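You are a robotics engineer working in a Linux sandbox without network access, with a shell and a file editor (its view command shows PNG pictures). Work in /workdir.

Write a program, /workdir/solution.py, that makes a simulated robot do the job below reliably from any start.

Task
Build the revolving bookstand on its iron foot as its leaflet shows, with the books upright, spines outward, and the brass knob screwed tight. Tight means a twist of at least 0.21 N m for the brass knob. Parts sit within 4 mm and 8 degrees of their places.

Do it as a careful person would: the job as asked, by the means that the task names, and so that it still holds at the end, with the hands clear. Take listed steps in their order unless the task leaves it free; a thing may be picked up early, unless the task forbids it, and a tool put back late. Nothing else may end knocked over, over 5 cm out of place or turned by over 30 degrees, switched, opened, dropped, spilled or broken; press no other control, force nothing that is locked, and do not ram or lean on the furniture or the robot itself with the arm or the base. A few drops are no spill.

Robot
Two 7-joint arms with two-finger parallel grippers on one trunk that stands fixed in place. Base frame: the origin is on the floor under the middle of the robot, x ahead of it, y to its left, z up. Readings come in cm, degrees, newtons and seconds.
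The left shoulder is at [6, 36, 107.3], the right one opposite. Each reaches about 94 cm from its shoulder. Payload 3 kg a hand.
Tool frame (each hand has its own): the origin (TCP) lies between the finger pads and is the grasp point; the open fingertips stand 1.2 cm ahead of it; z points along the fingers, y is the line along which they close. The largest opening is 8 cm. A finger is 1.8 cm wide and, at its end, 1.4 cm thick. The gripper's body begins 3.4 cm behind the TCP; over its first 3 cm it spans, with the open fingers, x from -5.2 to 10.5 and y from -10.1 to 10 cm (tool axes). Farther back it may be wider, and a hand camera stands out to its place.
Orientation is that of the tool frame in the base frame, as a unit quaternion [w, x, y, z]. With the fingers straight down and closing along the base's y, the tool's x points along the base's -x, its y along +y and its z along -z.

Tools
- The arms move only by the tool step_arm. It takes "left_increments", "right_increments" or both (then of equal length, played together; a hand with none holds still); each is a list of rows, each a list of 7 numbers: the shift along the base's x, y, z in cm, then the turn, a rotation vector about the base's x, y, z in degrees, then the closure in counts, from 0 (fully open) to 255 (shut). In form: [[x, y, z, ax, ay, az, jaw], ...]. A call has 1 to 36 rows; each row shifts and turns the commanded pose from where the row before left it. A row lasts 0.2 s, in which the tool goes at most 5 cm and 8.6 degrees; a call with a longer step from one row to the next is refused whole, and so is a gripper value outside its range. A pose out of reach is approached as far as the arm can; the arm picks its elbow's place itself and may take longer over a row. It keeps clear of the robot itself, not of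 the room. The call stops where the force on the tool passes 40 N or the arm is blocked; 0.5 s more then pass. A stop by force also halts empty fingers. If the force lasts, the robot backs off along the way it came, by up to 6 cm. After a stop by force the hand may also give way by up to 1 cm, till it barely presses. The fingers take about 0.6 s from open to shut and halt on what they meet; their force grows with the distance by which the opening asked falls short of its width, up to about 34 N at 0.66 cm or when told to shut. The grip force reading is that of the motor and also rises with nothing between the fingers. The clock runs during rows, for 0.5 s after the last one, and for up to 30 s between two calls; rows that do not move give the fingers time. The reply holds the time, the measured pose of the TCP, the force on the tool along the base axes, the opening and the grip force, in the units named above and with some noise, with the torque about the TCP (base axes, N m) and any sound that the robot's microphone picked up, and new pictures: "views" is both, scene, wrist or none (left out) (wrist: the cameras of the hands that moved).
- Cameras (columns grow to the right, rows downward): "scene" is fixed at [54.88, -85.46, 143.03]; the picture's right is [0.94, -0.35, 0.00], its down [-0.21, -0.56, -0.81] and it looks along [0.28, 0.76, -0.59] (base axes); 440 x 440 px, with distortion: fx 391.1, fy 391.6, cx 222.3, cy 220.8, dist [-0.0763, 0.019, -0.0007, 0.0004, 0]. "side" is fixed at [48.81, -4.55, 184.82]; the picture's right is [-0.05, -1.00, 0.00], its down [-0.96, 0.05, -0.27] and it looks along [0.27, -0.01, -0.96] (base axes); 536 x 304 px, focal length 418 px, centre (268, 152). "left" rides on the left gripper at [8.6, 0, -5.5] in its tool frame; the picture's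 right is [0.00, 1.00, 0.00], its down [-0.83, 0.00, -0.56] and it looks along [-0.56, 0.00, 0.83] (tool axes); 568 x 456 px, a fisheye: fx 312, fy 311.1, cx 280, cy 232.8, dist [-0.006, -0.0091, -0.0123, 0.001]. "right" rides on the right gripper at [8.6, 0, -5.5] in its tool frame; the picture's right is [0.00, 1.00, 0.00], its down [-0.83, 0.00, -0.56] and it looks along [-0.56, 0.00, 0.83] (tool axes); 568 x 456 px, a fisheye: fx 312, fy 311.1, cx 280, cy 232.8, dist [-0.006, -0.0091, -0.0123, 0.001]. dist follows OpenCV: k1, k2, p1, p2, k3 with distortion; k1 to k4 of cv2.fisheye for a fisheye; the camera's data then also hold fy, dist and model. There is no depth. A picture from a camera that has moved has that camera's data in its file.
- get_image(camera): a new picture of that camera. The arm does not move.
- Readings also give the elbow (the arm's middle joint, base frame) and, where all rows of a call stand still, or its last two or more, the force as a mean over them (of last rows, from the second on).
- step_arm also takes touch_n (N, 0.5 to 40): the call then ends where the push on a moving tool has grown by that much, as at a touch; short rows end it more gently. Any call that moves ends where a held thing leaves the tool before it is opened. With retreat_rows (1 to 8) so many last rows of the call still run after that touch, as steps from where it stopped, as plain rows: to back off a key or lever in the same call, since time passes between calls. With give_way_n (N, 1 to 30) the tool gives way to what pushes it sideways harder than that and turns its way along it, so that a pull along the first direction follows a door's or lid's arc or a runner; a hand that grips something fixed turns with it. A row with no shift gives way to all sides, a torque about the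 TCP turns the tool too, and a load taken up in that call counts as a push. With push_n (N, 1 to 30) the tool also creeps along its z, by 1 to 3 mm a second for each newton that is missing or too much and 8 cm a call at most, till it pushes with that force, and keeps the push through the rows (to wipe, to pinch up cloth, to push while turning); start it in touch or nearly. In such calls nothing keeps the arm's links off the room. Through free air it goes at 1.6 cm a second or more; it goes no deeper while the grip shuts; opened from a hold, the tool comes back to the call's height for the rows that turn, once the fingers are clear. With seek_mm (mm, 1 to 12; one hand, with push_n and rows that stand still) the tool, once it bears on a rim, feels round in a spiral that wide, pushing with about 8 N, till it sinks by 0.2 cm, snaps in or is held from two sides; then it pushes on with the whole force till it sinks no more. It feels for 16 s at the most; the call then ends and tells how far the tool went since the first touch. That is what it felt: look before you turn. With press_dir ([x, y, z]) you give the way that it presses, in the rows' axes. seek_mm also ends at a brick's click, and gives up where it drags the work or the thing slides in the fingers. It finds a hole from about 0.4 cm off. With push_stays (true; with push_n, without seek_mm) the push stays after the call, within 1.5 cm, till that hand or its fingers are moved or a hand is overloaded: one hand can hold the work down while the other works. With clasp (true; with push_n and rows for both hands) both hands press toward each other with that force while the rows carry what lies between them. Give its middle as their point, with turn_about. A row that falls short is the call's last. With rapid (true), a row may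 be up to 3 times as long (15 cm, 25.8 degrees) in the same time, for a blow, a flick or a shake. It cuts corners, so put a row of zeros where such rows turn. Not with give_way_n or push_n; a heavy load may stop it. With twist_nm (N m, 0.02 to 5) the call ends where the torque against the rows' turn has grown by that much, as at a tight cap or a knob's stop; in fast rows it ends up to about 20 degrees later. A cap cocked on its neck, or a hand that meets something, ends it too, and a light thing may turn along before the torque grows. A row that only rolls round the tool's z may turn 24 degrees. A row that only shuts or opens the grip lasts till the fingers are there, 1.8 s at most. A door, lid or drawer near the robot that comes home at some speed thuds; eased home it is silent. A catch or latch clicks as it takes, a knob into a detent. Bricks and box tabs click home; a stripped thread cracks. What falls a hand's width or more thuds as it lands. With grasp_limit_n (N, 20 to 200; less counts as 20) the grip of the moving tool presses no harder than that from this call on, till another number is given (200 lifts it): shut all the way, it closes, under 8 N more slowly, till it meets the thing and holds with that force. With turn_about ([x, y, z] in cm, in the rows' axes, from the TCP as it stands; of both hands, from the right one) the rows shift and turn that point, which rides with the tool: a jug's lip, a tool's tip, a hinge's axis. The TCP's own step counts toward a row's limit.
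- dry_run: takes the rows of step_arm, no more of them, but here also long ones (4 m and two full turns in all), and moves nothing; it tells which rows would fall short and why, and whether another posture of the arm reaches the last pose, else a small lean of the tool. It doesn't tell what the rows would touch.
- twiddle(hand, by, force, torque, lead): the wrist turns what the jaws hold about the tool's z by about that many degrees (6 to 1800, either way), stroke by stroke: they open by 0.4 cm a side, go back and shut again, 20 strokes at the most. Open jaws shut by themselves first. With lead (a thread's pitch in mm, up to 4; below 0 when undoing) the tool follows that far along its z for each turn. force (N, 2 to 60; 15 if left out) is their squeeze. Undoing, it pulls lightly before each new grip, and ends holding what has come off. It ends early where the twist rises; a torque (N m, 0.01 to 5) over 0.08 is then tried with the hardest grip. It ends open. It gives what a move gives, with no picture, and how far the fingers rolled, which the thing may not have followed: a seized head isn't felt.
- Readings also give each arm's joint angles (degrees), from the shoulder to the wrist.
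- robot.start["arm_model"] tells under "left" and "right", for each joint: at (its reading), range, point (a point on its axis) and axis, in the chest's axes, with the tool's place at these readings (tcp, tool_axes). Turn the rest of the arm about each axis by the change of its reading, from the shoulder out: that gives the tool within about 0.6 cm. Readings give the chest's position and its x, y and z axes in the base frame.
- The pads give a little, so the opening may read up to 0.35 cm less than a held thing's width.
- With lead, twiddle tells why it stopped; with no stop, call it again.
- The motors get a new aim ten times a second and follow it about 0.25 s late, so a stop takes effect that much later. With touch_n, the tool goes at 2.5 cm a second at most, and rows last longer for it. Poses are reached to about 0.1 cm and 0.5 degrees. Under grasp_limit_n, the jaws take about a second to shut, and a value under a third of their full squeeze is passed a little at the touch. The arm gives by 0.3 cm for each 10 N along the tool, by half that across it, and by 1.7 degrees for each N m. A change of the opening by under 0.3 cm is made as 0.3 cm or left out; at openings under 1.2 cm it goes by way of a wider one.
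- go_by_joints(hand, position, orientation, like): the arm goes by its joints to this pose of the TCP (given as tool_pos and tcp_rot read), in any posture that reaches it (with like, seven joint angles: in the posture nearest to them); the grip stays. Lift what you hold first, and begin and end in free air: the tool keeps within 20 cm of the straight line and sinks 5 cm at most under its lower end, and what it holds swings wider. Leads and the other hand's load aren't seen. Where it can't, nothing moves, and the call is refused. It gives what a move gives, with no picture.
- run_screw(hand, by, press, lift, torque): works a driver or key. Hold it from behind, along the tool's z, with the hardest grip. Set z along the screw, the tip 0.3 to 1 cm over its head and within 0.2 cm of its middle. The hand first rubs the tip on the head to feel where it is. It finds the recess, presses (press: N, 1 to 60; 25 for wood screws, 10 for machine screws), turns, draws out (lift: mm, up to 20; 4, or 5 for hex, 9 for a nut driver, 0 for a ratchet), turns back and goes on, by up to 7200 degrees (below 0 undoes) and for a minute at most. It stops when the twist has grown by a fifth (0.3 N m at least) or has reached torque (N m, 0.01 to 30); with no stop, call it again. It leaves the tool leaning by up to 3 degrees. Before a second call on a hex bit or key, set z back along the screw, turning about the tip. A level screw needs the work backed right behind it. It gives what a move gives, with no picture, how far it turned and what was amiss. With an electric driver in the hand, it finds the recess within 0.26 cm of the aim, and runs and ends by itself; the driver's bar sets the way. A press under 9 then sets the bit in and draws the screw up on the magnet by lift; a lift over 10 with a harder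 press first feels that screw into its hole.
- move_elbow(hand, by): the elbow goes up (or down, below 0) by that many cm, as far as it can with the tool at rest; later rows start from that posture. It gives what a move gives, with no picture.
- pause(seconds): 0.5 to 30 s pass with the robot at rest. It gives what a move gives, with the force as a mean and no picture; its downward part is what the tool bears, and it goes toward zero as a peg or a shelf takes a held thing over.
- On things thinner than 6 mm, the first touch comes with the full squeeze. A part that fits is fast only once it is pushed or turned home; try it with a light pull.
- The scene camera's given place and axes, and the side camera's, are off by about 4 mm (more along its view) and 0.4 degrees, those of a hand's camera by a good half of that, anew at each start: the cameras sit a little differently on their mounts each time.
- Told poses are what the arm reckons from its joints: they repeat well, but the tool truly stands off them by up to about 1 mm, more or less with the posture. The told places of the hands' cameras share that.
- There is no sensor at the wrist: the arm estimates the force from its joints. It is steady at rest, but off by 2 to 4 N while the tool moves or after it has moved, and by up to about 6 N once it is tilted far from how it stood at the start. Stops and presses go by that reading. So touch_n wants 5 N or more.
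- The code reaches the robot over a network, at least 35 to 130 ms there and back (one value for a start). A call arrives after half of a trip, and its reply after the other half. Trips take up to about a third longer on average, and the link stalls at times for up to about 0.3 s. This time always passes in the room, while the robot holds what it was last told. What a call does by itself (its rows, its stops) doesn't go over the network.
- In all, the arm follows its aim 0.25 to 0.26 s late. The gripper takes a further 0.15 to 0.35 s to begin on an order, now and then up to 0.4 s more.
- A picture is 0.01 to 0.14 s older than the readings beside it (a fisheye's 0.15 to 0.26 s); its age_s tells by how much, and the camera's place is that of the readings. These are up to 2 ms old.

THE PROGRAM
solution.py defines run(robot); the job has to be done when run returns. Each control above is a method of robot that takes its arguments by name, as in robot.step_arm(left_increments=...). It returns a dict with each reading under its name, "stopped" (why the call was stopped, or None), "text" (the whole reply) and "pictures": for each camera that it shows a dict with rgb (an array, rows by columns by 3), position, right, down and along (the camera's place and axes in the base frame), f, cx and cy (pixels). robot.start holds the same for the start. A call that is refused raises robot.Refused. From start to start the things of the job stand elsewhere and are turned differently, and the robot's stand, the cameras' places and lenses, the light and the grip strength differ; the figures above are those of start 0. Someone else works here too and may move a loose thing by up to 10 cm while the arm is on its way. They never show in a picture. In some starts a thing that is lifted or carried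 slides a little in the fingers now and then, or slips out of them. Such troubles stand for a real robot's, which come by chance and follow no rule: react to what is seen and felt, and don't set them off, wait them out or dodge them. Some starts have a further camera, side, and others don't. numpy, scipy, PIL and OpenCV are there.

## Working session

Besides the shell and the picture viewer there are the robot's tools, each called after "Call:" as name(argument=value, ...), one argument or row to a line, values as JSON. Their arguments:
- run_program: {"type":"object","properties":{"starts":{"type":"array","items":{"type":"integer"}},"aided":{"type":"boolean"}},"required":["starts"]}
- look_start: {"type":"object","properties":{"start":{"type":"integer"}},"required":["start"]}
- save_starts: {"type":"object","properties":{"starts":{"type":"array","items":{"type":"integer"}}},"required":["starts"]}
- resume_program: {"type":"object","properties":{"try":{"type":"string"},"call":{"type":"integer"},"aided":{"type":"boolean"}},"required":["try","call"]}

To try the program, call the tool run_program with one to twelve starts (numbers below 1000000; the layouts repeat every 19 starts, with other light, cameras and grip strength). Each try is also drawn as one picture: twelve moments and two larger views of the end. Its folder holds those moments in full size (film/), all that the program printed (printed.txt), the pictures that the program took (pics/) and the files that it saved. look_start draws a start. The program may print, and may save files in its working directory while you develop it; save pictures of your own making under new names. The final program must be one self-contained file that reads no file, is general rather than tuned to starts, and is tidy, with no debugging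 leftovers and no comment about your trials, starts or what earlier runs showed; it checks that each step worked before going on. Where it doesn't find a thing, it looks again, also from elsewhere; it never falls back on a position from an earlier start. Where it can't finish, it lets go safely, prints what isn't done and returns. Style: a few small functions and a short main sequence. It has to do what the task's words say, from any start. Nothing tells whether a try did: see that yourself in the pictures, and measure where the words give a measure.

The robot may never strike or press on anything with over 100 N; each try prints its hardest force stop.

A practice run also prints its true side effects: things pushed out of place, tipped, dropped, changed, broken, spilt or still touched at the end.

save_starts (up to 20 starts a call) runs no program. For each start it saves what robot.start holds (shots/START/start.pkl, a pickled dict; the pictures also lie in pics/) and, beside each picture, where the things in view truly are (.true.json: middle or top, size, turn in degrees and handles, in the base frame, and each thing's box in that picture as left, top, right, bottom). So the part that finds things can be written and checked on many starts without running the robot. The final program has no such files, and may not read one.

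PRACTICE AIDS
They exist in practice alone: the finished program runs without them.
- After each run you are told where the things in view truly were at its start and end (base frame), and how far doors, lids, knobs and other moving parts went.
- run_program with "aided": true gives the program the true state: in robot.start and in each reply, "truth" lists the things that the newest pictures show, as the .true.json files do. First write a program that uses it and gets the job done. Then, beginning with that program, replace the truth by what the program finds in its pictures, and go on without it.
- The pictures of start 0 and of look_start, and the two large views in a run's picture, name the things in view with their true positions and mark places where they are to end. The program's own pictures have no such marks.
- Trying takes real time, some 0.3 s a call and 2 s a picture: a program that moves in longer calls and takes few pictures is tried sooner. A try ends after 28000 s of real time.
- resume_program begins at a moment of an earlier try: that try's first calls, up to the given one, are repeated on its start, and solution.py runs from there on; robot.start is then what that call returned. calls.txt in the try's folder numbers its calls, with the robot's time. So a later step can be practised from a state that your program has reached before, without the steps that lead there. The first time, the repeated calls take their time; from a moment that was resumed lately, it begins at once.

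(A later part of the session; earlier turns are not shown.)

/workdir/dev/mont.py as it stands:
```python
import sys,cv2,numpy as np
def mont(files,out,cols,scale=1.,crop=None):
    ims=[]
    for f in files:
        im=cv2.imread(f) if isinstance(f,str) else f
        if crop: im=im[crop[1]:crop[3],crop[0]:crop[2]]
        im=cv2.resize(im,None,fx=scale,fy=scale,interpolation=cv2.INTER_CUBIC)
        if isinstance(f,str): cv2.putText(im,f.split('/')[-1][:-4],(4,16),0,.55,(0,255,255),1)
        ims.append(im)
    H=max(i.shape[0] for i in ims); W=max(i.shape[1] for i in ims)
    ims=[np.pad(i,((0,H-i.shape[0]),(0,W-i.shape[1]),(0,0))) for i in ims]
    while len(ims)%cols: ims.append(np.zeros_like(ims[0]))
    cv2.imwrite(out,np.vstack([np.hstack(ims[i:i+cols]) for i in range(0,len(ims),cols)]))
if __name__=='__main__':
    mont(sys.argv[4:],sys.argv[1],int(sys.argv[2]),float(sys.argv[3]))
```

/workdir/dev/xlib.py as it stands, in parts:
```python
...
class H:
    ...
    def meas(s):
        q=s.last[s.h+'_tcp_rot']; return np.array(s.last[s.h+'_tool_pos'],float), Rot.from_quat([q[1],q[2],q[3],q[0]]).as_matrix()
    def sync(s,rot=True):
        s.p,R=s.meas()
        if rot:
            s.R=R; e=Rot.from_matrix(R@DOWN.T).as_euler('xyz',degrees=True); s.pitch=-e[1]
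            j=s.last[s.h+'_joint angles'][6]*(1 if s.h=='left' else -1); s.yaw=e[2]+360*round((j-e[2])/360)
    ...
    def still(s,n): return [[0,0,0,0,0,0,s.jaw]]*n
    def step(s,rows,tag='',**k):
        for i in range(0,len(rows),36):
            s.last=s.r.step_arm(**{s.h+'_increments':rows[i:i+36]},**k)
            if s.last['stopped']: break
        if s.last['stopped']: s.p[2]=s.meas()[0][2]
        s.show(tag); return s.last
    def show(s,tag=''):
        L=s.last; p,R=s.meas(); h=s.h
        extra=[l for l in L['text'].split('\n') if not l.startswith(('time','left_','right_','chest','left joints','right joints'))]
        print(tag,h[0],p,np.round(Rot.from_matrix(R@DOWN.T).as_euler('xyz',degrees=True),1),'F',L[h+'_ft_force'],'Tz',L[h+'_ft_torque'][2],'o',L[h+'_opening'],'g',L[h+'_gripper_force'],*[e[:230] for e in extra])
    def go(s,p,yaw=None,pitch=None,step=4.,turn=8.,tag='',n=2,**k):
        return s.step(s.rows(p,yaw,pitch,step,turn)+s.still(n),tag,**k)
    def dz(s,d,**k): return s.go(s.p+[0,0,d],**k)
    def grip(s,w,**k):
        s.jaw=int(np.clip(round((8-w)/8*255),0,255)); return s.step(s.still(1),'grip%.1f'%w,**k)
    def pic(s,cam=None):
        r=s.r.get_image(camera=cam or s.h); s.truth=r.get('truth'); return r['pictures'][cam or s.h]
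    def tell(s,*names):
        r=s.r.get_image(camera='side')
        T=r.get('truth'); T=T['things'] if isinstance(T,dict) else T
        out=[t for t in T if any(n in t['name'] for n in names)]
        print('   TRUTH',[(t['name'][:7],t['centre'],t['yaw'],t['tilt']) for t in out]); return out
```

```bash
cd /workdir; head -8 runs/012_start0/printed.txt | cut -c1-300
```

```text
table r [ 54.72 -27.67  75.24] [-0.   0.1 -0.2] F [0.9, -0.4, 0.3] Tz -0.12 o 4.96 g 0.1 stopped in row 8 (right hand): the force on the tool changed by as much as was asked; the commanded pose now lies on the row's line, as far along as the tool got
 r [ 54.72 -27.65  75.34] [ 0.1  0.1 -0.2] F [1.0, -1.0, -0.2] Tz -0.15 o 4.96 g 0.0
grip0.0 r [ 54.71 -27.66  75.32] [ 0.  -0.1 -0.2] F [0.0, -0.5, 0.8] Tz -0.15 o 2.75 g 34.0
 r [ 54.65 -27.64  95.28] [ 0.  -0.1 -0.2] F [-0.4, 0.0, -1.0] Tz -0.25 o 2.75 g 33.9
 r [ 62.32 -13.46  95.12] [-0.2 -0.  -0.2] F [-0.4, -0.8, -0.7] Tz -0.27 o 0.0 g 26.3 heard: thud stopped in row 5 (right hand): the held thing left the tool; the commanded pose is now the measured one
 r [ 62.33 -13.53  92.47] [ 0.  -0.1 -0.2] F [-0.2, 0.4, -0.5] Tz -0.13 o 0.0 g 26.5
down r [ 62.33 -13.47  88.88] [ 0.  -0.1 -0.2] F [0.5, -0.1, 0.0] Tz -0.03 o 0.0 g 26.6
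 r [ 62.33 -13.47  88.88] [ 0.  -0.1 -0.2] F [0.5, 0.0, 0.1] Tz -0.03 o 0.0 g 26.5
```

View /workdir/runs/012_start0/film.png

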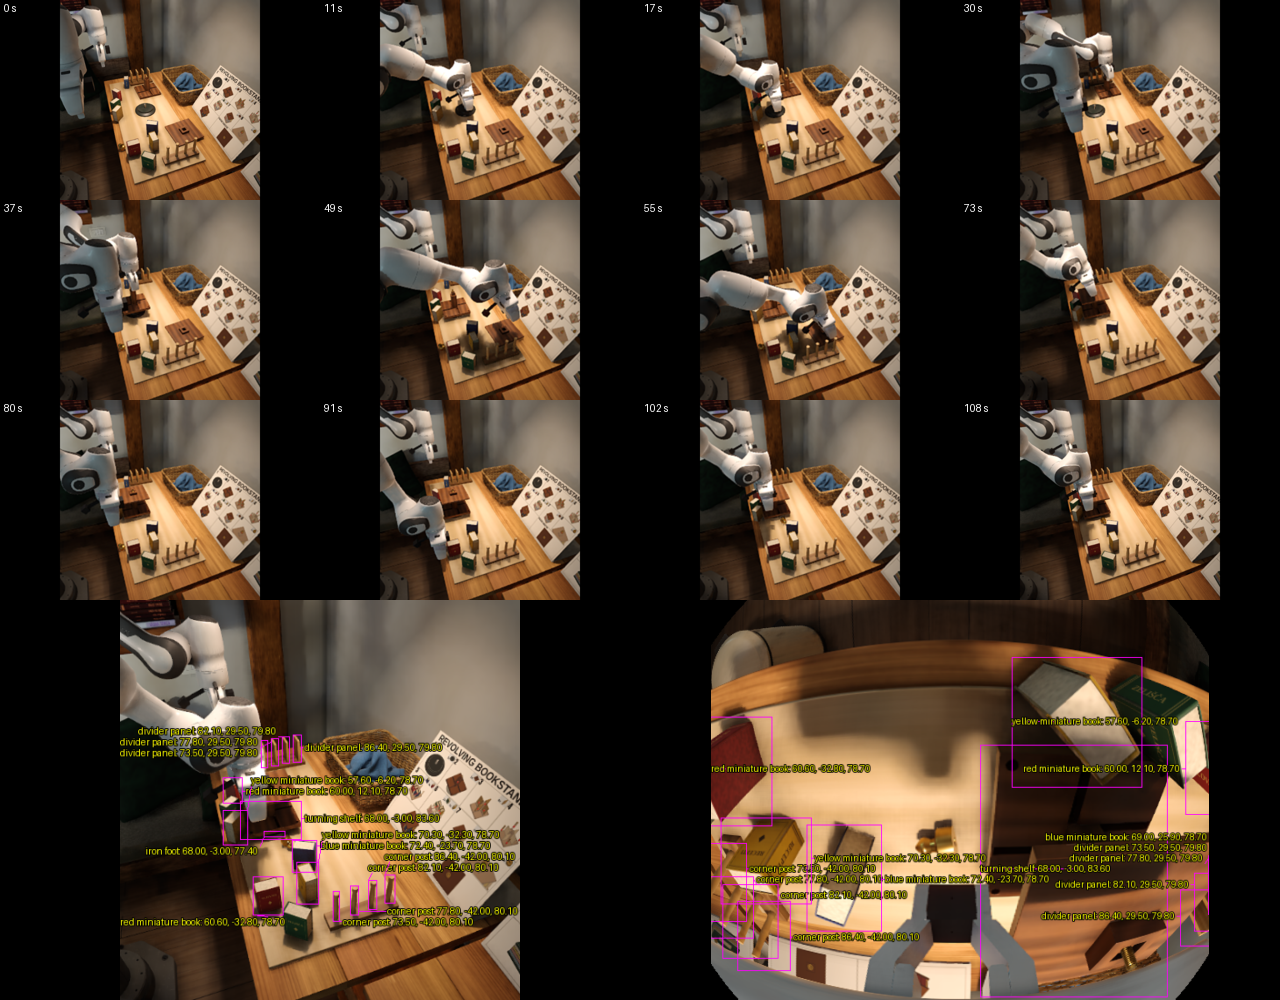

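```bash
cd /workdir
cat > dev/e9.py <<'E'
def things(r):
    T=r.get('truth'); return T['things'] if isinstance(T,dict) else T
def run(robot):
    R=H(robot,'right'); L=H(robot,'left'); H.show=lambda s,tag='':None
    L.go([50,35,105],0,0); R.go([50,-40,105],0,0)
    books=[t for t in things(robot.get_image(camera='scene')) if 'book' in t['name'] and t['centre'][1]<-5 and t['centre'][0]<78]
    n=0; t0=0
    for b in books:
        p=np.array(b['centre']); yaw=b['yaw']%180-90
        R.go([p[0],p[1],95],yaw); R.grip(4.4); R.go([p[0],p[1],80.5])
        while n<16:
            n+=1; R.grip(0); o=R.last['right_opening']; t0=R.last['time']; msg=''
            for q in ([p[0],p[1],93],[p[0]+4,p[1]+12,98],[p[0],p[1],93]):
                r=R.go(q)
                if r['stopped']: msg='DROP at %s t+%.1f %s'%(r['right_tool_pos'],r['time']-t0,[l for l in r['text'].split('\n') if 'heard' in l or 'stopped' in l][-1][:60]); break
            if msg: print(n,b['name'][:4],p,msg); R.sync(False); R.go([R.p[0],R.p[1],100]); break
            T=[t for t in things(robot.get_image(camera='right')) if t['name']==b['name'] and t['centre'][2]>83]
            d=np.array(T[0]['centre'])-[p[0],p[1],91.2] if T else np.zeros(3)
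            print(n,np.round(d,1),T[0]['tilt'] if T else '?',R.last['right_opening'],end=' | ')
            R.go([p[0],p[1],82.5-d[2]]); R.go([p[0],p[1],80.55-d[2]],step=.7); R.grip(4.4); R.go([p[0],p[1],80.5])
        if n>=16: R.dz(15); break
    print()
E
cat dev/xlib.py dev/e9.py > solution.py
```

```text
(no output)
```

Call:
run_program(
  starts=[0,1,2,3,4,5,19,20],
  aided=true,
)

```text
start 0: the program ran to its end; ended at 216 s after 148 calls; force stops 0; side effects: none; picture: runs/013_start0/film.png
truly, at the start (base frame, cm): iron foot middle [74.1, -4.2, 77.4], turned -142.0 degrees; turning shelf middle [81.0, 15.0, 81.6], turned -88.0 degrees; divider panel middle [73.5, 29.5, 79.8], turned -90.0 degrees; divider panel middle [77.8, 29.5, 79.8], turned -90.0 degrees; divider panel middle [82.1, 29.5, 79.8], turned -90.0 degrees; divider panel middle [86.4, 29.5, 79.8], turned -90.0 degrees; corner post middle [73.5, -42.0, 80.1], turned -90.0 degrees; corner post middle [77.8, -42.0, 80.1], turned -90.0 degrees; corner post middle [82.1, -42.0, 80.1], turned -90.0 degrees; corner post middle [86.4, -42.0, 80.1], turned -90.0 degrees; red miniature book middle [60.0, 12.1, 78.7], turned 31.0 degrees; red miniature book middle [60.6, -32.8, 78.7], turned -90.0 degrees; blue miniature book middle [72.4, -23.7, 78.7], turned 62.0 degrees; blue miniature book middle [69.0, 25.9, 78.7], turned -13.0 degrees; yellow miniature book middle [57.6, -6.2, 78.7], turned 137.0 degrees; yellow miniature book middle [70.3, -32.3, 78.7], turned -177.0 degrees
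truly, at the end (base frame, cm): iron foot middle [74.1, -4.2, 77.4], turned -142.0 degrees; turning shelf middle [81.0, 15.0, 81.6], turned -88.0 degrees; divider panel middle [73.5, 29.5, 79.8], turned -90.0 degrees; divider panel middle [77.8, 29.5, 79.8], turned -90.0 degrees; divider panel middle [82.1, 29.5, 79.8], turned -90.0 degrees; divider panel middle [86.4, 29.5, 79.8], turned -90.0 degrees; corner post middle [73.5, -42.0, 80.1], turned -90.0 degrees; corner post middle [77.8, -42.0, 80.1], turned -90.0 degrees; corner post middle [82.1, -42.0, 80.1], turned -90.0 degrees; corner post middle [86.4, -42.0, 80.1], turned -90.0 degrees; red miniature book middle [60.0, 12.1, 78.7], turned 31.0 degrees; red miniature book middle [64.7, -20.5, 78.7], turned -90.0 degrees; blue miniature book middle [73.2, -21.5, 78.7], turned 62.0 degrees; blue miniature book middle [69.0, 25.9, 78.7], turned -13.0 degrees; yellow miniature book middle [57.6, -6.2, 78.7], turned 137.0 degrees; yellow miniature book middle [70.3, -32.3, 78.7], turned -177.0 degrees
1 [0. 0. 0.] 0 2.99 | 2 [ 0.1  0.  -0.1] 0 2.99 | 3 [0. 0. 0.] 0 2.99 | 4 [ 0.1  0.  -0.1] 0 2.99 | 5 [ 0.1  0.  -0.1] 0 2.99 | 6 [0. 0. 0.] 0 2.99 | 7 red  [ 60.6 -32.8  78.7] DROP at [64.59, -20.77, 97.91] t+3.8 stopped in row 6 (right hand): the held thing left the tool;
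8 [ 0.   0.1 -0.1] 0 2.99 | 9 [ 0.   0.  -0.1] 0 2.99 | 10 [ 0.   0.  -0.1] 0 2.99 | 11 [ 0.   0.  -0.1] 0 2.99 | 12 [ 0.   0.  -0.1] 0 2.99 | 13 [0. 0. 0.] 0 2.99 | 14 blue [ 72.4 -23.7  78.7] DROP at [72.35, -23.66, 92.85] t+5.1 stopped in row 5 (right hand): the held thing left the tool;
15 [ 0.   0.  -0.1] 0 2.99 | 16 [0. 0. 0.] 0 2.99 |

start 1: the program ran to its end; ended at 204 s after 151 calls; force stops 0; side effects: none; picture: runs/013_start1/film.png
truly, at the start (base frame, cm): iron foot middle [80.8, -5.0, 77.4], turned 101.0 degrees; turning shelf middle [82.9, 13.8, 81.6], turned -89.0 degrees; divider panel middle [75.6, 28.4, 79.8], turned -91.0 degrees; divider panel middle [79.9, 28.3, 79.8], turned -91.0 degrees; divider panel middle [84.2, 28.3, 79.8], turned -91.0 degrees; divider panel middle [88.5, 28.2, 79.8], turned -91.0 degrees; corner post middle [74.6, -43.1, 80.1], turned -91.0 degrees; corner post middle [78.9, -43.2, 80.1], turned -91.0 degrees; corner post middle [83.2, -43.2, 80.1], turned -91.0 degrees; corner post middle [87.5, -43.3, 80.1], turned -91.0 degrees; red miniature book middle [59.6, 10.4, 78.7], turned 35.0 degrees; red miniature book middle [66.1, -33.7, 78.7], turned 90.0 degrees; blue miniature book middle [64.9, -21.5, 78.7], turned -91.0 degrees; blue miniature book middle [62.8, 21.6, 78.7], turned -156.0 degrees; yellow miniature book middle [67.1, 4.1, 78.7], turned 124.0 degrees; yellow miniature book middle [64.5, -42.1, 78.7], turned -126.0 degrees
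truly, at the end (base frame, cm): iron foot middle [80.8, -5.0, 77.4], turned 101.0 degrees; turning shelf middle [82.9, 13.8, 81.6], turned -89.0 degrees; divider panel middle [75.6, 28.4, 79.8], turned -91.0 degrees; divider panel middle [79.9, 28.3, 79.8], turned -91.0 degrees; divider panel middle [84.2, 28.3, 79.8], turned -91.0 degrees; divider panel middle [88.5, 28.2, 79.8], turned -91.0 degrees; corner post middle [74.6, -43.1, 80.1], turned -91.0 degrees; corner post middle [78.9, -43.2, 80.1], turned -91.0 degrees; corner post middle [83.2, -43.2, 80.1], turned -91.0 degrees; corner post middle [87.5, -43.3, 80.1], turned -91.0 degrees; red miniature book middle [59.6, 10.4, 78.7], turned 35.0 degrees; red miniature book middle [66.0, -33.6, 78.7], turned 90.0 degrees; blue miniature book middle [64.9, -21.5, 78.7], turned -91.0 degrees; blue miniature book middle [62.8, 21.6, 78.7], turned -156.0 degrees; yellow miniature book middle [67.1, 4.1, 78.7], turned 124.0 degrees; yellow miniature book middle [64.5, -42.1, 78.7], turned -126.0 degrees
1 [0. 0. 0.] 0 3.0 | 2 [0. 0. 0.] 0 3.0 | 3 [0.  0.1 0. ] 0 3.0 | 4 [0. 0. 0.] 0 3.0 | 5 [ 0.   0.  -0.1] 0 3.0 | 6 [0. 0. 0.] 0 3.0 | 7 [0. 0. 0.] 0 3.0 | 8 [0. 0. 0.] 0 3.0 | 9 [0. 0. 0.] 0 3.0 | 10 [-0.1  0.   0. ] 0 3.0 | 11 [-0.1  0.   0. ] 0 3.0 | 12 [ 0.   0.  -0.1] 0 3.0 | 13 [-0.1  0.   0. ] 0 3.0 | 14 [-0.1  0.   0. ] 0 3.0 | 15 [0. 0. 0.] 0 3.0 | 16 [-0.1  0.   0. ] 0 3.0 |

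start 2: the program ran to its end; ended at 207 s after 151 calls; force stops 0; side effects: none; picture: runs/013_start2/film.png
truly, at the start (base frame, cm): iron foot middle [73.9, -15.4, 77.4], turned -73.0 degrees; turning shelf middle [81.5, 4.8, 81.6], turned 5.0 degrees; divider panel middle [74.7, 23.6, 79.8], turned -91.0 degrees; divider panel middle [79.0, 23.5, 79.8], turned -91.0 degrees; divider panel middle [83.3, 23.5, 79.8], turned -91.0 degrees; divider panel middle [87.6, 23.5, 79.8], turned -91.0 degrees; corner post middle [74.0, -47.9, 80.1], turned -91.0 degrees; corner post middle [78.3, -47.9, 80.1], turned -91.0 degrees; corner post middle [82.6, -48.0, 80.1], turned -91.0 degrees; corner post middle [86.9, -48.0, 80.1], turned -91.0 degrees; red miniature book middle [65.0, 5.1, 78.7], turned -97.0 degrees; red miniature book middle [64.1, -38.3, 78.7], turned -91.0 degrees; blue miniature book middle [64.2, -26.3, 78.7], turned -91.0 degrees; blue miniature book middle [63.6, -1.4, 78.7], turned 23.0 degrees; yellow miniature book middle [90.3, -14.4, 78.7], turned -13.0 degrees; yellow miniature book middle [61.2, -47.5, 78.7], turned 1.0 degrees
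truly, at the end (base frame, cm): iron foot middle [73.9, -15.4, 77.4], turned -73.0 degrees; turning shelf middle [81.5, 4.8, 81.6], turned 5.0 degrees; divider panel middle [74.7, 23.6, 79.8], turned -91.0 degrees; divider panel middle [79.0, 23.5, 79.8], turned -91.0 degrees; divider panel middle [83.3, 23.5, 79.8], turned -91.0 degrees; divider panel middle [87.6, 23.5, 79.8], turned -91.0 degrees; corner post middle [74.0, -47.9, 80.1], turned -91.0 degrees; corner post middle [78.3, -47.9, 80.1], turned -91.0 degrees; corner post middle [82.6, -48.0, 80.1], turned -91.0 degrees; corner post middle [86.9, -48.0, 80.1], turned -91.0 degrees; red miniature book middle [65.0, 5.1, 78.7], turned -97.0 degrees; red miniature book middle [64.2, -38.3, 78.7], turned -91.0 degrees; blue miniature book middle [64.2, -26.3, 78.7], turned -91.0 degrees; blue miniature book middle [63.6, -1.4, 78.7], turned 23.0 degrees; yellow miniature book middle [90.3, -14.4, 78.7], turned -13.0 degrees; yellow miniature book middle [61.2, -47.5, 78.7], turned 1.0 degrees
1 [0. 0. 0.] 0 3.0 | 2 [0. 0. 0.] 0 3.0 | 3 [0. 0. 0.] 0 3.0 | 4 [0. 0. 0.] 0 3.0 | 5 [ 0.1  0.  -0.1] 0 3.0 | 6 [0. 0. 0.] 0 3.0 | 7 [0. 0. 0.] 1 3.0 | 8 [ 0.   0.  -0.1] 0 3.0 | 9 [ 0.   0.  -0.1] 0 3.0 | 10 [0.1 0.  0. ] 0 3.0 | 11 [0.1 0.  0. ] 0 3.0 | 12 [0.1 0.  0. ] 0 3.0 | 13 [ 0.1  0.  -0.1] 0 3.0 | 14 [0.1 0.  0. ] 0 3.0 | 15 [0.1 0.  0. ] 0 3.0 | 16 [0.1 0.  0. ] 0 3.0 |

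start 3: the program ran to its end; ended at 212 s after 144 calls; force stops 0; side effects: none; picture: runs/013_start3/film.png
truly, at the start (base frame, cm): iron foot middle [82.9, -1.7, 77.4], turned 5.0 degrees; turning shelf middle [81.0, 15.0, 81.6], turned -88.0 degrees; divider panel middle [73.5, 29.5, 79.8], turned -90.0 degrees; divider panel middle [77.8, 29.5, 79.8], turned -90.0 degrees; divider panel middle [82.1, 29.5, 79.8], turned -90.0 degrees; divider panel middle [86.4, 29.5, 79.8], turned -90.0 degrees; corner post middle [73.5, -42.0, 80.1], turned -90.0 degrees; corner post middle [77.8, -42.0, 80.1], turned -90.0 degrees; corner post middle [82.1, -42.0, 80.1], turned -90.0 degrees; corner post middle [86.4, -42.0, 80.1], turned -90.0 degrees; red miniature book middle [60.0, 10.8, 78.7], turned 162.0 degrees; red miniature book middle [70.1, -29.0, 78.7], turned -180.0 degrees; blue miniature book middle [65.8, -19.3, 78.7], turned 8.0 degrees; blue miniature book middle [66.0, 11.2, 78.7], turned -8.0 degrees; yellow miniature book middle [61.5, 0.5, 78.7], turned -22.0 degrees; yellow miniature book middle [60.2, -32.8, 78.7], turned -14.0 degrees
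truly, at the end (base frame, cm): iron foot middle [82.9, -1.7, 77.4], turned 5.0 degrees; turning shelf middle [81.0, 15.0, 81.6], turned -88.0 degrees; divider panel middle [73.5, 29.5, 79.8], turned -90.0 degrees; divider panel middle [77.8, 29.5, 79.8], turned -90.0 degrees; divider panel middle [82.1, 29.5, 79.8], turned -90.0 degrees; divider panel middle [86.4, 29.5, 79.8], turned -90.0 degrees; corner post middle [73.5, -42.0, 80.1], turned -90.0 degrees; corner post middle [77.8, -42.0, 80.1], turned -90.0 degrees; corner post middle [82.1, -42.0, 80.1], turned -90.0 degrees; corner post middle [86.4, -42.0, 80.1], turned -90.0 degrees; red miniature book middle [60.0, 10.8, 78.7], turned 162.0 degrees; red miniature book middle [69.9, -28.8, 78.7], turned 180.0 degrees; blue miniature book middle [62.0, -14.6, 76.4], turned 9.0 degrees; blue miniature book middle [66.0, 11.2, 78.7], turned -8.0 degrees; yellow miniature book middle [61.5, 0.5, 78.7], turned -22.0 degrees; yellow miniature book middle [60.2, -32.8, 78.7], turned -14.0 degrees
1 [-0.1  0.   0. ] 0 3.01 | 2 [0. 0. 0.] 0 3.01 | 3 [-0.1  0.   0. ] 0 3.01 | 4 [0. 0. 0.] 0 3.01 | 5 [-0.1  0.   0. ] 0 3.01 | 6 [-0.1  0.   0.1] 0 3.01 | 7 [0. 0. 0.] 0 3.01 | 8 [-0.1  0.   0. ] 0 3.01 | 9 [-0.1  0.   0. ] 0 3.01 | 10 [-0.1  0.   0. ] 0 3.01 | 11 [0. 0. 0.] 0 3.01 | 12 [-0.1  0.   0. ] 0 3.01 | 13 [-0.1  0.  -0.1] 0 3.01 | 14 red  [ 70.1 -29.   78.7] DROP at [70.02, -28.95, 92.72] t+1.5 stopped in row 6 (right hand): the held thing left the tool;
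15 [-0.1  0.   0. ] 0 3.01 | 16 blue [ 65.8 -19.3  78.7] DROP at [66.13, -17.94, 93.55] t+5.0 stopped in row 4 (right hand): the held thing left the tool;

start 4: the program ran to its end; ended at 211 s after 145 calls; force stops 10, the hardest at 96 N; side effects: none; picture: runs/013_start4/film.png
truly, at the start (base frame, cm): iron foot middle [78.0, -12.6, 77.4], turned -91.0 degrees; turning shelf middle [82.0, 8.8, 81.6], turned -89.0 degrees; divider panel middle [74.8, 23.4, 79.8], turned -91.0 degrees; divider panel middle [79.1, 23.3, 79.8], turned -91.0 degrees; divider panel middle [83.4, 23.2, 79.8], turned -91.0 degrees; divider panel middle [87.7, 23.2, 79.8], turned -91.0 degrees; corner post middle [73.3, -48.1, 80.1], turned -91.0 degrees; corner post middle [77.6, -48.1, 80.1], turned -91.0 degrees; corner post middle [81.9, -48.2, 80.1], turned -91.0 degrees; corner post middle [86.2, -48.3, 80.1], turned -91.0 degrees; red miniature book middle [61.8, 6.4, 78.7], turned 118.0 degrees; red miniature book middle [61.8, -46.8, 78.7], turned -95.0 degrees; blue miniature book middle [64.6, -27.9, 78.7], turned 88.0 degrees; blue miniature book middle [65.5, -10.8, 78.7], turned -25.0 degrees; yellow miniature book middle [72.3, -2.0, 78.7], turned -99.0 degrees; yellow miniature book middle [68.8, -44.4, 78.7], turned -18.0 degrees
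truly, at the end (base frame, cm): iron foot middle [78.1, -12.6, 77.4], turned -91.0 degrees; turning shelf middle [82.0, 8.8, 81.6], turned -89.0 degrees; divider panel middle [74.8, 23.4, 79.8], turned -91.0 degrees; divider panel middle [79.1, 23.3, 79.8], turned -91.0 degrees; divider panel middle [83.4, 23.2, 79.8], turned -91.0 degrees; divider panel middle [87.7, 23.2, 79.8], turned -91.0 degrees; corner post middle [73.3, -48.1, 80.1], turned -91.0 degrees; corner post middle [77.6, -48.1, 80.1], turned -91.0 degrees; corner post middle [81.9, -48.2, 80.1], turned -91.0 degrees; corner post middle [86.2, -48.3, 80.1], turned -91.0 degrees; red miniature book middle [61.8, 6.4, 78.7], turned 118.0 degrees; red miniature book middle [62.1, -46.9, 78.7], turned -95.0 degrees; blue miniature book middle [66.6, -26.7, 78.7], turned 88.0 degrees; blue miniature book middle [65.6, -10.8, 78.7], turned -27.0 degrees; yellow miniature book middle [72.3, -2.0, 78.7], turned -99.0 degrees; yellow miniature book middle [68.8, -44.4, 78.7], turned -18.0 degrees
1 [ 0.  -0.1  0. ] 0 2.99 | 2 [0. 0. 0.] 0 2.99 | 3 [ 0.   0.  -0.1] 0 2.99 | 4 [ 0.  -0.1  0. ] 0 2.99 | 5 [0. 0. 0.] 0 2.99 | 6 [0. 0. 0.] 0 2.99 | 7 [ 0.  -0.1  0. ] 0 2.99 | 8 red  [ 61.8 -46.8  78.7] DROP at [61.76, -46.76, 90.77] t+1.4 stopped in row 4 (right hand): the held thing left the tool;
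9 [0. 0. 0.] ? 0.0 | 10 [0. 0. 0.] ? 0.0 | 11 [-0.3  0.  -3.2] 2 2.92 | 12 [-0.3  0.  -3.3] 2 2.92 | 13 [-0.3  0.  -3.2] 2 2.92 | 14 blue [ 64.6 -27.9  78.7] DROP at [66.85, -27.73, 92.89] t+1.3 stopped in row 4 (right hand): the held thing left the tool;
15 [0. 0. 0.] 1 3.01 | 16 [ 0.1  0.  -0.1] 1 3.01 |

start 5: the program ran to its end; ended at 213 s after 151 calls; force stops 0; side effects: none; picture: runs/013_start5/film.png
truly, at the start (base frame, cm): iron foot middle [81.6, -3.9, 77.4], turned -172.0 degrees; turning shelf middle [81.5, 13.8, 81.6], turned -88.0 degrees; divider panel middle [74.0, 28.4, 79.8], turned -90.0 degrees; divider panel middle [78.3, 28.4, 79.8], turned -90.0 degrees; divider panel middle [82.6, 28.3, 79.8], turned -90.0 degrees; divider panel middle [86.9, 28.3, 79.8], turned -90.0 degrees; corner post middle [73.7, -43.1, 80.1], turned -90.0 degrees; corner post middle [78.0, -43.1, 80.1], turned -90.0 degrees; corner post middle [82.3, -43.2, 80.1], turned -90.0 degrees; corner post middle [86.6, -43.2, 80.1], turned -90.0 degrees; red miniature book middle [64.0, 8.2, 78.7], turned 99.0 degrees; red miniature book middle [63.7, -33.6, 78.7], turned -90.0 degrees; blue miniature book middle [63.8, -21.6, 78.7], turned -90.0 degrees; blue miniature book middle [60.3, 0.9, 78.7], turned 89.0 degrees; yellow miniature book middle [65.7, -6.3, 78.7], turned -69.0 degrees; yellow miniature book middle [60.3, -39.4, 78.7], turned -116.0 degrees
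truly, at the end (base frame, cm): iron foot middle [81.6, -3.9, 77.4], turned -172.0 degrees; turning shelf middle [81.5, 13.8, 81.6], turned -88.0 degrees; divider panel middle [74.0, 28.4, 79.8], turned -90.0 degrees; divider panel middle [78.3, 28.4, 79.8], turned -90.0 degrees; divider panel middle [82.6, 28.3, 79.8], turned -90.0 degrees; divider panel middle [86.9, 28.3, 79.8], turned -90.0 degrees; corner post middle [73.7, -43.1, 80.1], turned -90.0 degrees; corner post middle [78.0, -43.1, 80.1], turned -90.0 degrees; corner post middle [82.3, -43.2, 80.1], turned -90.0 degrees; corner post middle [86.6, -43.2, 80.1], turned -90.0 degrees; red miniature book middle [64.0, 8.2, 78.7], turned 99.0 degrees; red miniature book middle [63.7, -33.6, 78.7], turned -90.0 degrees; blue miniature book middle [63.8, -21.6, 78.7], turned -90.0 degrees; blue miniature book middle [60.3, 0.9, 78.7], turned 89.0 degrees; yellow miniature book middle [65.7, -6.3, 78.7], turned -69.0 degrees; yellow miniature book middle [60.3, -39.4, 78.7], turned -116.0 degrees
1 [ 0.   0.  -0.1] 0 2.99 | 2 [0. 0. 0.] 0 2.99 | 3 [0.1 0.  0. ] 0 2.99 | 4 [0. 0. 0.] 0 2.99 | 5 [0.1 0.  0.1] 0 2.99 | 6 [0. 0. 0.] 0 2.99 | 7 [0.1 0.  0. ] 0 2.99 | 8 [0.1 0.  0. ] 0 2.99 | 9 [0.1 0.  0. ] 0 2.99 | 10 [0. 0. 0.] 0 2.99 | 11 [0. 0. 0.] 0 2.99 | 12 [ 0.   0.  -0.1] 0 2.99 | 13 [0. 0. 0.] 0 2.99 | 14 [0. 0. 0.] 0 2.99 | 15 [ 0.   0.  -0.1] 0 2.99 | 16 [ 0.  -0.1  0. ] 0 2.99 |

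start 19: the program ran to its end; ended at 208 s after 151 calls; force stops 0; side effects: none; picture: runs/013_start19/film.png
truly, at the start (base frame, cm): iron foot middle [74.1, -4.2, 77.4], turned -142.0 degrees; turning shelf middle [81.0, 15.0, 81.6], turned -88.0 degrees; divider panel middle [73.5, 29.5, 79.8], turned -90.0 degrees; divider panel middle [77.8, 29.5, 79.8], turned -90.0 degrees; divider panel middle [82.1, 29.5, 79.8], turned -90.0 degrees; divider panel middle [86.4, 29.5, 79.8], turned -90.0 degrees; corner post middle [73.5, -42.0, 80.1], turned -90.0 degrees; corner post middle [77.8, -42.0, 80.1], turned -90.0 degrees; corner post middle [82.1, -42.0, 80.1], turned -90.0 degrees; corner post middle [86.4, -42.0, 80.1], turned -90.0 degrees; red miniature book middle [60.0, 12.1, 78.7], turned 31.0 degrees; red miniature book middle [60.6, -32.8, 78.7], turned -90.0 degrees; blue miniature book middle [72.4, -23.7, 78.7], turned 62.0 degrees; blue miniature book middle [69.0, 25.9, 78.7], turned -13.0 degrees; yellow miniature book middle [57.6, -6.2, 78.7], turned 137.0 degrees; yellow miniature book middle [70.3, -32.3, 78.7], turned -177.0 degrees
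truly, at the end (base frame, cm): iron foot middle [74.1, -4.2, 77.4], turned -142.0 degrees; turning shelf middle [81.0, 15.0, 81.6], turned -88.0 degrees; divider panel middle [73.5, 29.5, 79.8], turned -90.0 degrees; divider panel middle [77.8, 29.5, 79.8], turned -90.0 degrees; divider panel middle [82.1, 29.5, 79.8], turned -90.0 degrees; divider panel middle [86.4, 29.5, 79.8], turned -90.0 degrees; corner post middle [73.5, -42.0, 80.1], turned -90.0 degrees; corner post middle [77.8, -42.0, 80.1], turned -90.0 degrees; corner post middle [82.1, -42.0, 80.1], turned -90.0 degrees; corner post middle [86.4, -42.0, 80.1], turned -90.0 degrees; red miniature book middle [60.0, 12.1, 78.7], turned 31.0 degrees; red miniature book middle [60.6, -32.8, 78.7], turned -90.0 degrees; blue miniature book middle [72.4, -23.7, 78.7], turned 62.0 degrees; blue miniature book middle [69.0, 25.9, 78.7], turned -13.0 degrees; yellow miniature book middle [57.6, -6.2, 78.7], turned 137.0 degrees; yellow miniature book middle [70.3, -32.3, 78.7], turned -177.0 degrees
1 [ 0.   0.  -0.1] 0 3.0 | 2 [ 0.   0.  -0.1] 0 3.0 | 3 [-0.1  0.   0. ] 0 3.0 | 4 [0. 0. 0.] 0 3.0 | 5 [ 0.   0.  -0.1] 0 3.0 | 6 [ 0.   0.  -0.1] 0 3.0 | 7 [0. 0. 0.] 0 3.0 | 8 [0. 0. 0.] 0 3.0 | 9 [0. 0. 0.] 0 3.0 | 10 [0. 0. 0.] 0 3.0 | 11 [ 0.   0.  -0.1] 0 3.0 | 12 [0. 0. 0.] 0 3.0 | 13 [0. 0. 0.] 0 3.0 | 14 [0. 0. 0.] 0 3.0 | 15 [ 0.   0.  -0.1] 0 3.0 | 16 [0. 0. 0.] 0 3.0 |

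start 20: the program ran to its end; ended at 206 s after 151 calls; force stops 0; side effects: none; picture: runs/013_start20/film.png
truly, at the start (base frame, cm): iron foot middle [80.8, -5.0, 77.4], turned 101.0 degrees; turning shelf middle [82.9, 13.8, 81.6], turned -89.0 degrees; divider panel middle [75.6, 28.4, 79.8], turned -91.0 degrees; divider panel middle [79.9, 28.3, 79.8], turned -91.0 degrees; divider panel middle [84.2, 28.3, 79.8], turned -91.0 degrees; divider panel middle [88.5, 28.2, 79.8], turned -91.0 degrees; corner post middle [74.6, -43.1, 80.1], turned -91.0 degrees; corner post middle [78.9, -43.2, 80.1], turned -91.0 degrees; corner post middle [83.2, -43.2, 80.1], turned -91.0 degrees; corner post middle [87.5, -43.3, 80.1], turned -91.0 degrees; red miniature book middle [59.6, 10.4, 78.7], turned 35.0 degrees; red miniature book middle [66.1, -33.7, 78.7], turned 90.0 degrees; blue miniature book middle [64.9, -21.5, 78.7], turned -91.0 degrees; blue miniature book middle [62.8, 21.6, 78.7], turned -156.0 degrees; yellow miniature book middle [67.1, 4.1, 78.7], turned 124.0 degrees; yellow miniature book middle [64.5, -42.1, 78.7], turned -126.0 degrees
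truly, at the end (base frame, cm): iron foot middle [80.8, -5.0, 77.4], turned 101.0 degrees; turning shelf middle [82.9, 13.8, 81.6], turned -89.0 degrees; divider panel middle [75.6, 28.4, 79.8], turned -91.0 degrees; divider panel middle [79.9, 28.3, 79.8], turned -91.0 degrees; divider panel middle [84.2, 28.3, 79.8], turned -91.0 degrees; divider panel middle [88.5, 28.2, 79.8], turned -91.0 degrees; corner post middle [74.6, -43.1, 80.1], turned -91.0 degrees; corner post middle [78.9, -43.2, 80.1], turned -91.0 degrees; corner post middle [83.2, -43.2, 80.1], turned -91.0 degrees; corner post middle [87.5, -43.3, 80.1], turned -91.0 degrees; red miniature book middle [59.6, 10.4, 78.7], turned 35.0 degrees; red miniature book middle [66.1, -33.8, 78.7], turned 90.0 degrees; blue miniature book middle [64.9, -21.5, 78.7], turned -91.0 degrees; blue miniature book middle [62.8, 21.6, 78.7], turned -156.0 degrees; yellow miniature book middle [67.1, 4.1, 78.7], turned 124.0 degrees; yellow miniature book middle [64.5, -42.1, 78.7], turned -126.0 degrees
1 [0. 0. 0.] 0 3.0 | 2 [0. 0. 0.] 0 3.0 | 3 [0. 0. 0.] 0 3.0 | 4 [0. 0. 0.] 0 3.0 | 5 [ 0.  -0.1  0. ] 0 3.0 | 6 [ 0.  -0.1  0. ] 0 3.0 | 7 [ 0.  -0.1 -0.1] 0 3.0 | 8 [-0.1  0.   0. ] 0 3.0 | 9 [0. 0. 0.] 0 3.0 | 10 [0. 0. 0.] 0 3.0 | 11 [ 0.   0.  -0.1] 0 3.0 | 12 [0. 0. 0.] 0 3.0 | 13 [-0.1  0.   0. ] 0 3.0 | 14 [0. 0. 0.] 0 3.0 | 15 [ 0.   0.  -0.1] 0 3.0 | 16 [0. 0. 0.] 0 3.0 |
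```

```bash
cd /workdir
cat > dev/e7.py <<'E'
def run(robot):
    L=H(robot,'left'); R=H(robot,'right'); c=np.array([68,-3,0.]); sh=H.show; H.show=lambda s,tag='':None
    L.go([55,30,102],0,0)
    R.go([74.1,-4.2,92],0,0); R.grip(3); R.go([74.1,-4.2,80]); R.go([74.1,-4.2,78.45],step=.5); R.grip(0); R.dz(.2,step=.5,tag='lift'); R.go(c+[0,0,78.65],step=1)
    R.dz(-.2,tag='down'); R.grip(3); R.grip(0); R.grip(3); R.dz(14); R.go([55,-36,100])
    L.go([81,15.05,95],2,0); L.grip(4); L.go([81,15.05,86.3]); L.grip(0); L.dz(7,step=1.5,tag='lift')
    L.go(c+[0,0,92],0,step=2); L.go(c+[0,0,87.5],step=.3,touch_n=8,tag='down'); L.step(L.still(3))
    L.grip(4); L.dz(8); L.go([60,20,100],0)
    R.go([87.85,-28.72,88],5.1,15); R.grip(6); R.go([87.85,-28.72,79]); R.go([87.85,-28.72,77.3],step=.2,touch_n=8); R.grip(0); R.dz(2,step=.5,tag='lift'); R.dz(17)
    R.go(c+[0,0,96],0); R.go(c+[0,0,92.8]); R.go(c+[0,0,88.5],step=.15,touch_n=8,tag='down'); R.step(R.still(3))
    R.grip(6); R.dz(8); H.show=sh
    R.go([54.71,-27.65,95],0,0); R.grip(5); R.go([54.71,-27.65,80]); R.go([54.71,-27.65,75.4],step=.5); R.grip(0); R.dz(20)
    R.go(c+[0,0,95]); R.go(c+[0,0,92.5]); R.go(c+[0,0,89],step=.15,touch_n=6,tag='down'); R.step(R.still(3)); R.pic(); R.tell('shelf')
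    R.last=robot.twiddle(hand='right',by=360,lead=1.0); R.show('tw'); R.pic(); R.tell('shelf')
    R.last=robot.twiddle(hand='right',by=720,lead=1.0); R.show('tw'); R.pic(); R.tell('shelf')
E
cat dev/xlib.py dev/e7.py > solution.py
```

```text
(no output)
```

Call:
run_program(
  starts=[19],
  aided=true,
)

```text
start 19: the program ran to its end; ended at 151 s after 56 calls; force stops 0; side effects: case book yellow on the floor; picture: runs/014_start19/film.png
truly, at the start (base frame, cm): iron foot middle [74.1, -4.2, 77.4], turned -142.0 degrees; turning shelf middle [81.0, 15.0, 81.6], turned -88.0 degrees; divider panel middle [73.5, 29.5, 79.8], turned -90.0 degrees; divider panel middle [77.8, 29.5, 79.8], turned -90.0 degrees; divider panel middle [82.1, 29.5, 79.8], turned -90.0 degrees; divider panel middle [86.4, 29.5, 79.8], turned -90.0 degrees; corner post middle [73.5, -42.0, 80.1], turned -90.0 degrees; corner post middle [77.8, -42.0, 80.1], turned -90.0 degrees; corner post middle [82.1, -42.0, 80.1], turned -90.0 degrees; corner post middle [86.4, -42.0, 80.1], turned -90.0 degrees; red miniature book middle [60.0, 12.1, 78.7], turned 31.0 degrees; red miniature book middle [60.6, -32.8, 78.7], turned -90.0 degrees; blue miniature book middle [72.4, -23.7, 78.7], turned 62.0 degrees; blue miniature book middle [69.0, 25.9, 78.7], turned -13.0 degrees; yellow miniature book middle [57.6, -6.2, 78.7], turned 137.0 degrees; yellow miniature book middle [70.3, -32.3, 78.7], turned -177.0 degrees
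truly, at the end (base frame, cm): iron foot middle [68.0, -3.0, 77.4], turned -142.0 degrees; turning shelf middle [68.0, -3.1, 83.6], turned -101.0 degrees; divider panel middle [73.5, 29.5, 79.8], turned -90.0 degrees; divider panel middle [77.8, 29.5, 79.8], turned -90.0 degrees; divider panel middle [82.1, 29.5, 79.8], turned -90.0 degrees; divider panel middle [86.4, 29.5, 79.8], turned -90.0 degrees; corner post middle [73.5, -42.0, 80.1], turned -90.0 degrees; corner post middle [77.8, -42.0, 80.1], turned -90.0 degrees; corner post middle [82.1, -42.0, 80.1], turned -90.0 degrees; corner post middle [86.4, -42.0, 80.1], turned -90.0 degrees; red miniature book middle [60.0, 12.1, 78.7], turned 31.0 degrees; red miniature book middle [60.6, -32.8, 78.7], turned -90.0 degrees; blue miniature book middle [72.4, -23.7, 78.7], turned 62.0 degrees; blue miniature book middle [69.0, 25.9, 78.7], turned -13.0 degrees; yellow miniature book middle [46.3, -1.8, 1.5], turned -91.0 degrees; yellow miniature book middle [70.3, -32.3, 78.7], turned -177.0 degrees
 r [ 54.66 -27.61  94.96] [ 0.1 -0.3 -0.2] F [0.0, -0.1, 0.0] Tz -0.03 o 5.99 g 0.1
grip5.0 r [ 54.66 -27.59  94.97] [ 0.1 -0.3 -0.2] F [0.0, -0.1, 0.0] Tz -0.01 o 4.98 g 0.0
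 r [ 54.69 -27.56  79.97] [ 0.1 -0.2 -0.2] F [0.8, 0.2, -1.0] Tz 0.02 o 4.98 g 0.0
 r [ 54.7  -27.65  75.36] [ 0.1 -0.3 -0.2] F [0.8, 0.3, 1.8] Tz 0.18 o 4.98 g 0.0
grip0.0 r [ 54.68 -27.65  75.35] [ 0.1 -0.3 -0.2] F [0.5, 0.6, 1.7] Tz 0.2 o 2.75 g 22.0
 r [ 54.66 -27.6   95.42] [ 0.1 -0.2 -0.2] F [0.2, 0.4, -0.6] Tz -0.1 o 2.75 g 22.5
 r [67.96 -2.94 94.96] [-0.  -0.1  0.2] F [0.8, 0.0, -0.8] Tz -0.08 o 2.75 g 22.1
 r [67.96 -2.93 92.48] [-0.  -0.1  0.2] F [0.8, 0.2, -0.4] Tz 0.02 o 2.75 g 22.5
down r [67.98 -2.94 91.49] [-0.  -0.1  0.2] F [1.0, -0.3, -0.5] Tz 0.17 o 2.75 g 22.0 stopped in row 11 (right hand): the force on the tool changed by as much as was asked; the commanded pose now lies on the row's line, as far along as the tool got
 r [67.98 -2.94 91.52] [-0.  -0.1  0.2] F [0.9, -0.3, -0.4] Tz 0.16 o 2.75 g 22.0
   TRUTH [('turning', [68.0, -3.0, 83.6], -90.0, 0)]
tw r [67.97 -2.94 91.19] [ -0.    0.3 119.8] F [2.1, 1.2, -0.5] Tz 0.02 o 0.68 g 22.2 fingers rolled: 60.0 strokes: 1 stopped: the grip shut on nothing
   TRUTH [('turning', [68.0, -3.0, 83.6], -90.0, 0)]
tw r [67.91 -3.04 91.09] [  0.1   0.3 -60.4] F [-0.3, 0.9, 0.4] Tz -0.06 o 1.41 g 0.1 heard: thud fingers rolled: 720.0 strokes: 5
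   TRUTH [('turning', [68.0, -3.1, 83.6], -101.0, 0)]
```

```bash
cd /workdir/runs/014_start19; tail -12 calls.txt | tr '\n' ';'; python3 ../../dev/mont.py /workdir/v/a.png 3 1.0 $(ls pics/*_right.png | tail -3) $(ls pics/*_side.png | tail -3)
```

```text
45 87.8 s step_arm;46 88.9 s step_arm;47 91.6 s step_arm;48 92.8 s step_arm;49 92.9 s get_image;50 92.9 s get_image;51 111.8 s twiddle;52 111.8 s get_image;53 111.9 s get_image;54 151.0 s twiddle;55 151.1 s get_image;56 151.1 s get_image;
```

View /workdir/v/a.png

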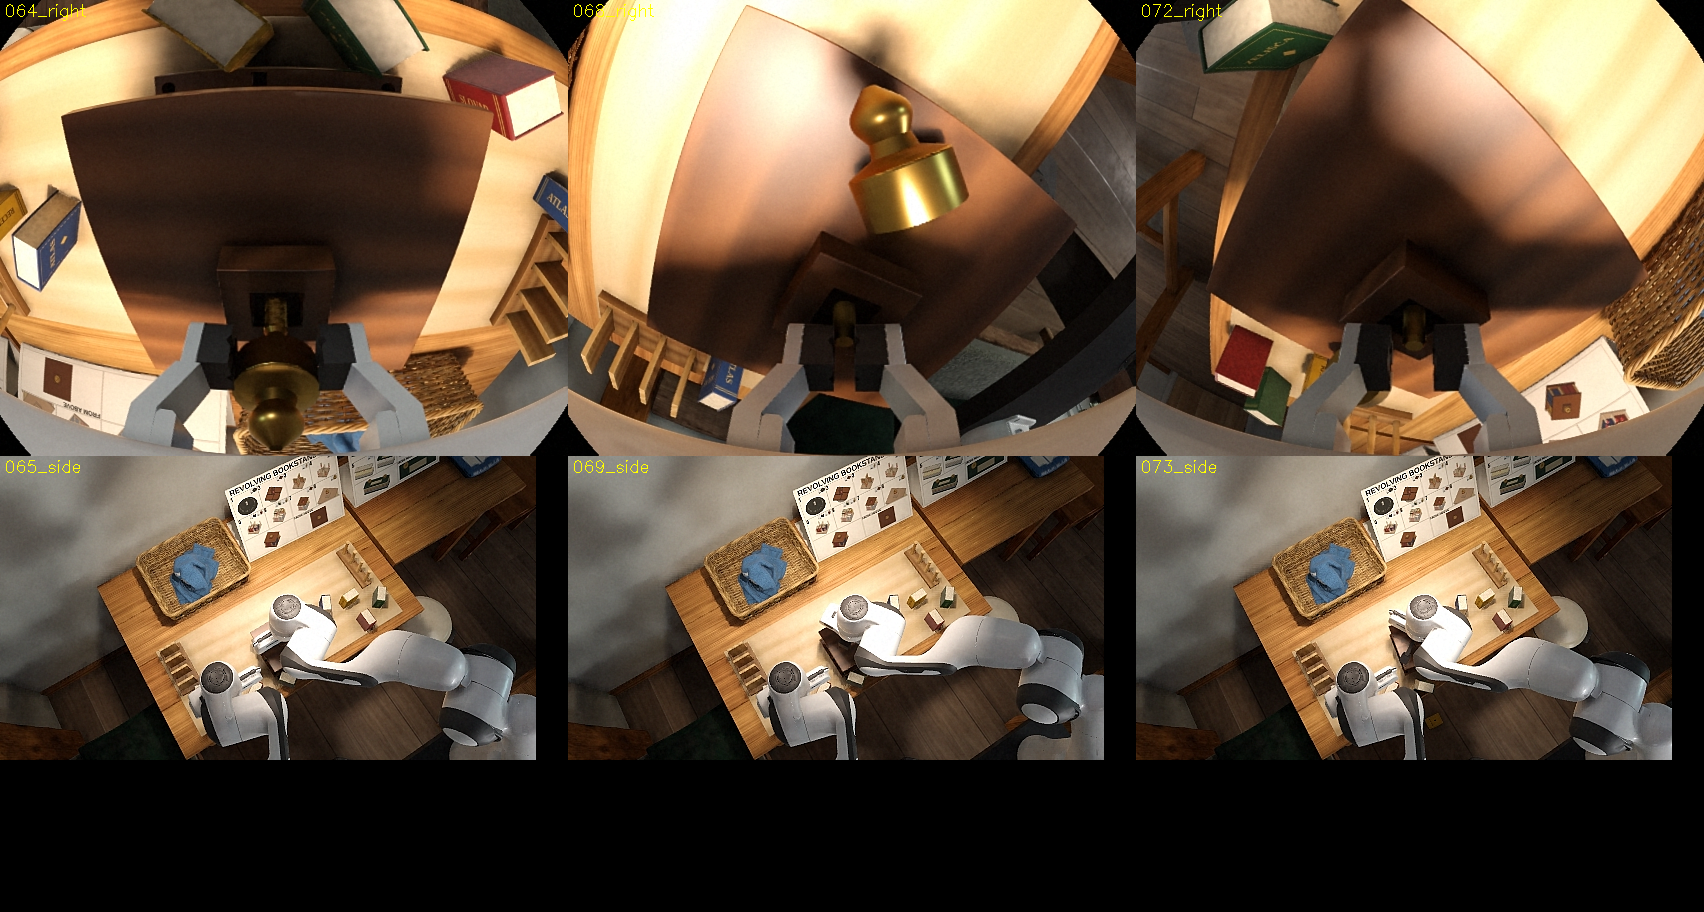

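```bash
cd /workdir; cat > dev/e8.py <<'E'
def run(robot):
    L=H(robot,'left'); R=H(robot,'right'); c=np.array([68,-3,0.])
    L.go([55,35,102],0)
    R.dz(.6); R.go(R.p,215); R.go(c+[0,0,91.5],step=.15)
    for y in range(215,-70,-40):
        R.go(R.p,y-40,n=1,push_n=6,turn=8); R.p[2]=R.meas()[0][2]
    R.pic(); R.tell('shelf')
    R.dz(.2,tag='pull'); R.dz(-.2)
    R.last=robot.twiddle(hand='right',by=360,lead=1.0); R.show('tw'); R.pic(); R.tell('shelf')
E
cat dev/xlib.py dev/e8.py > solution.py
```

```text
(no output)
```

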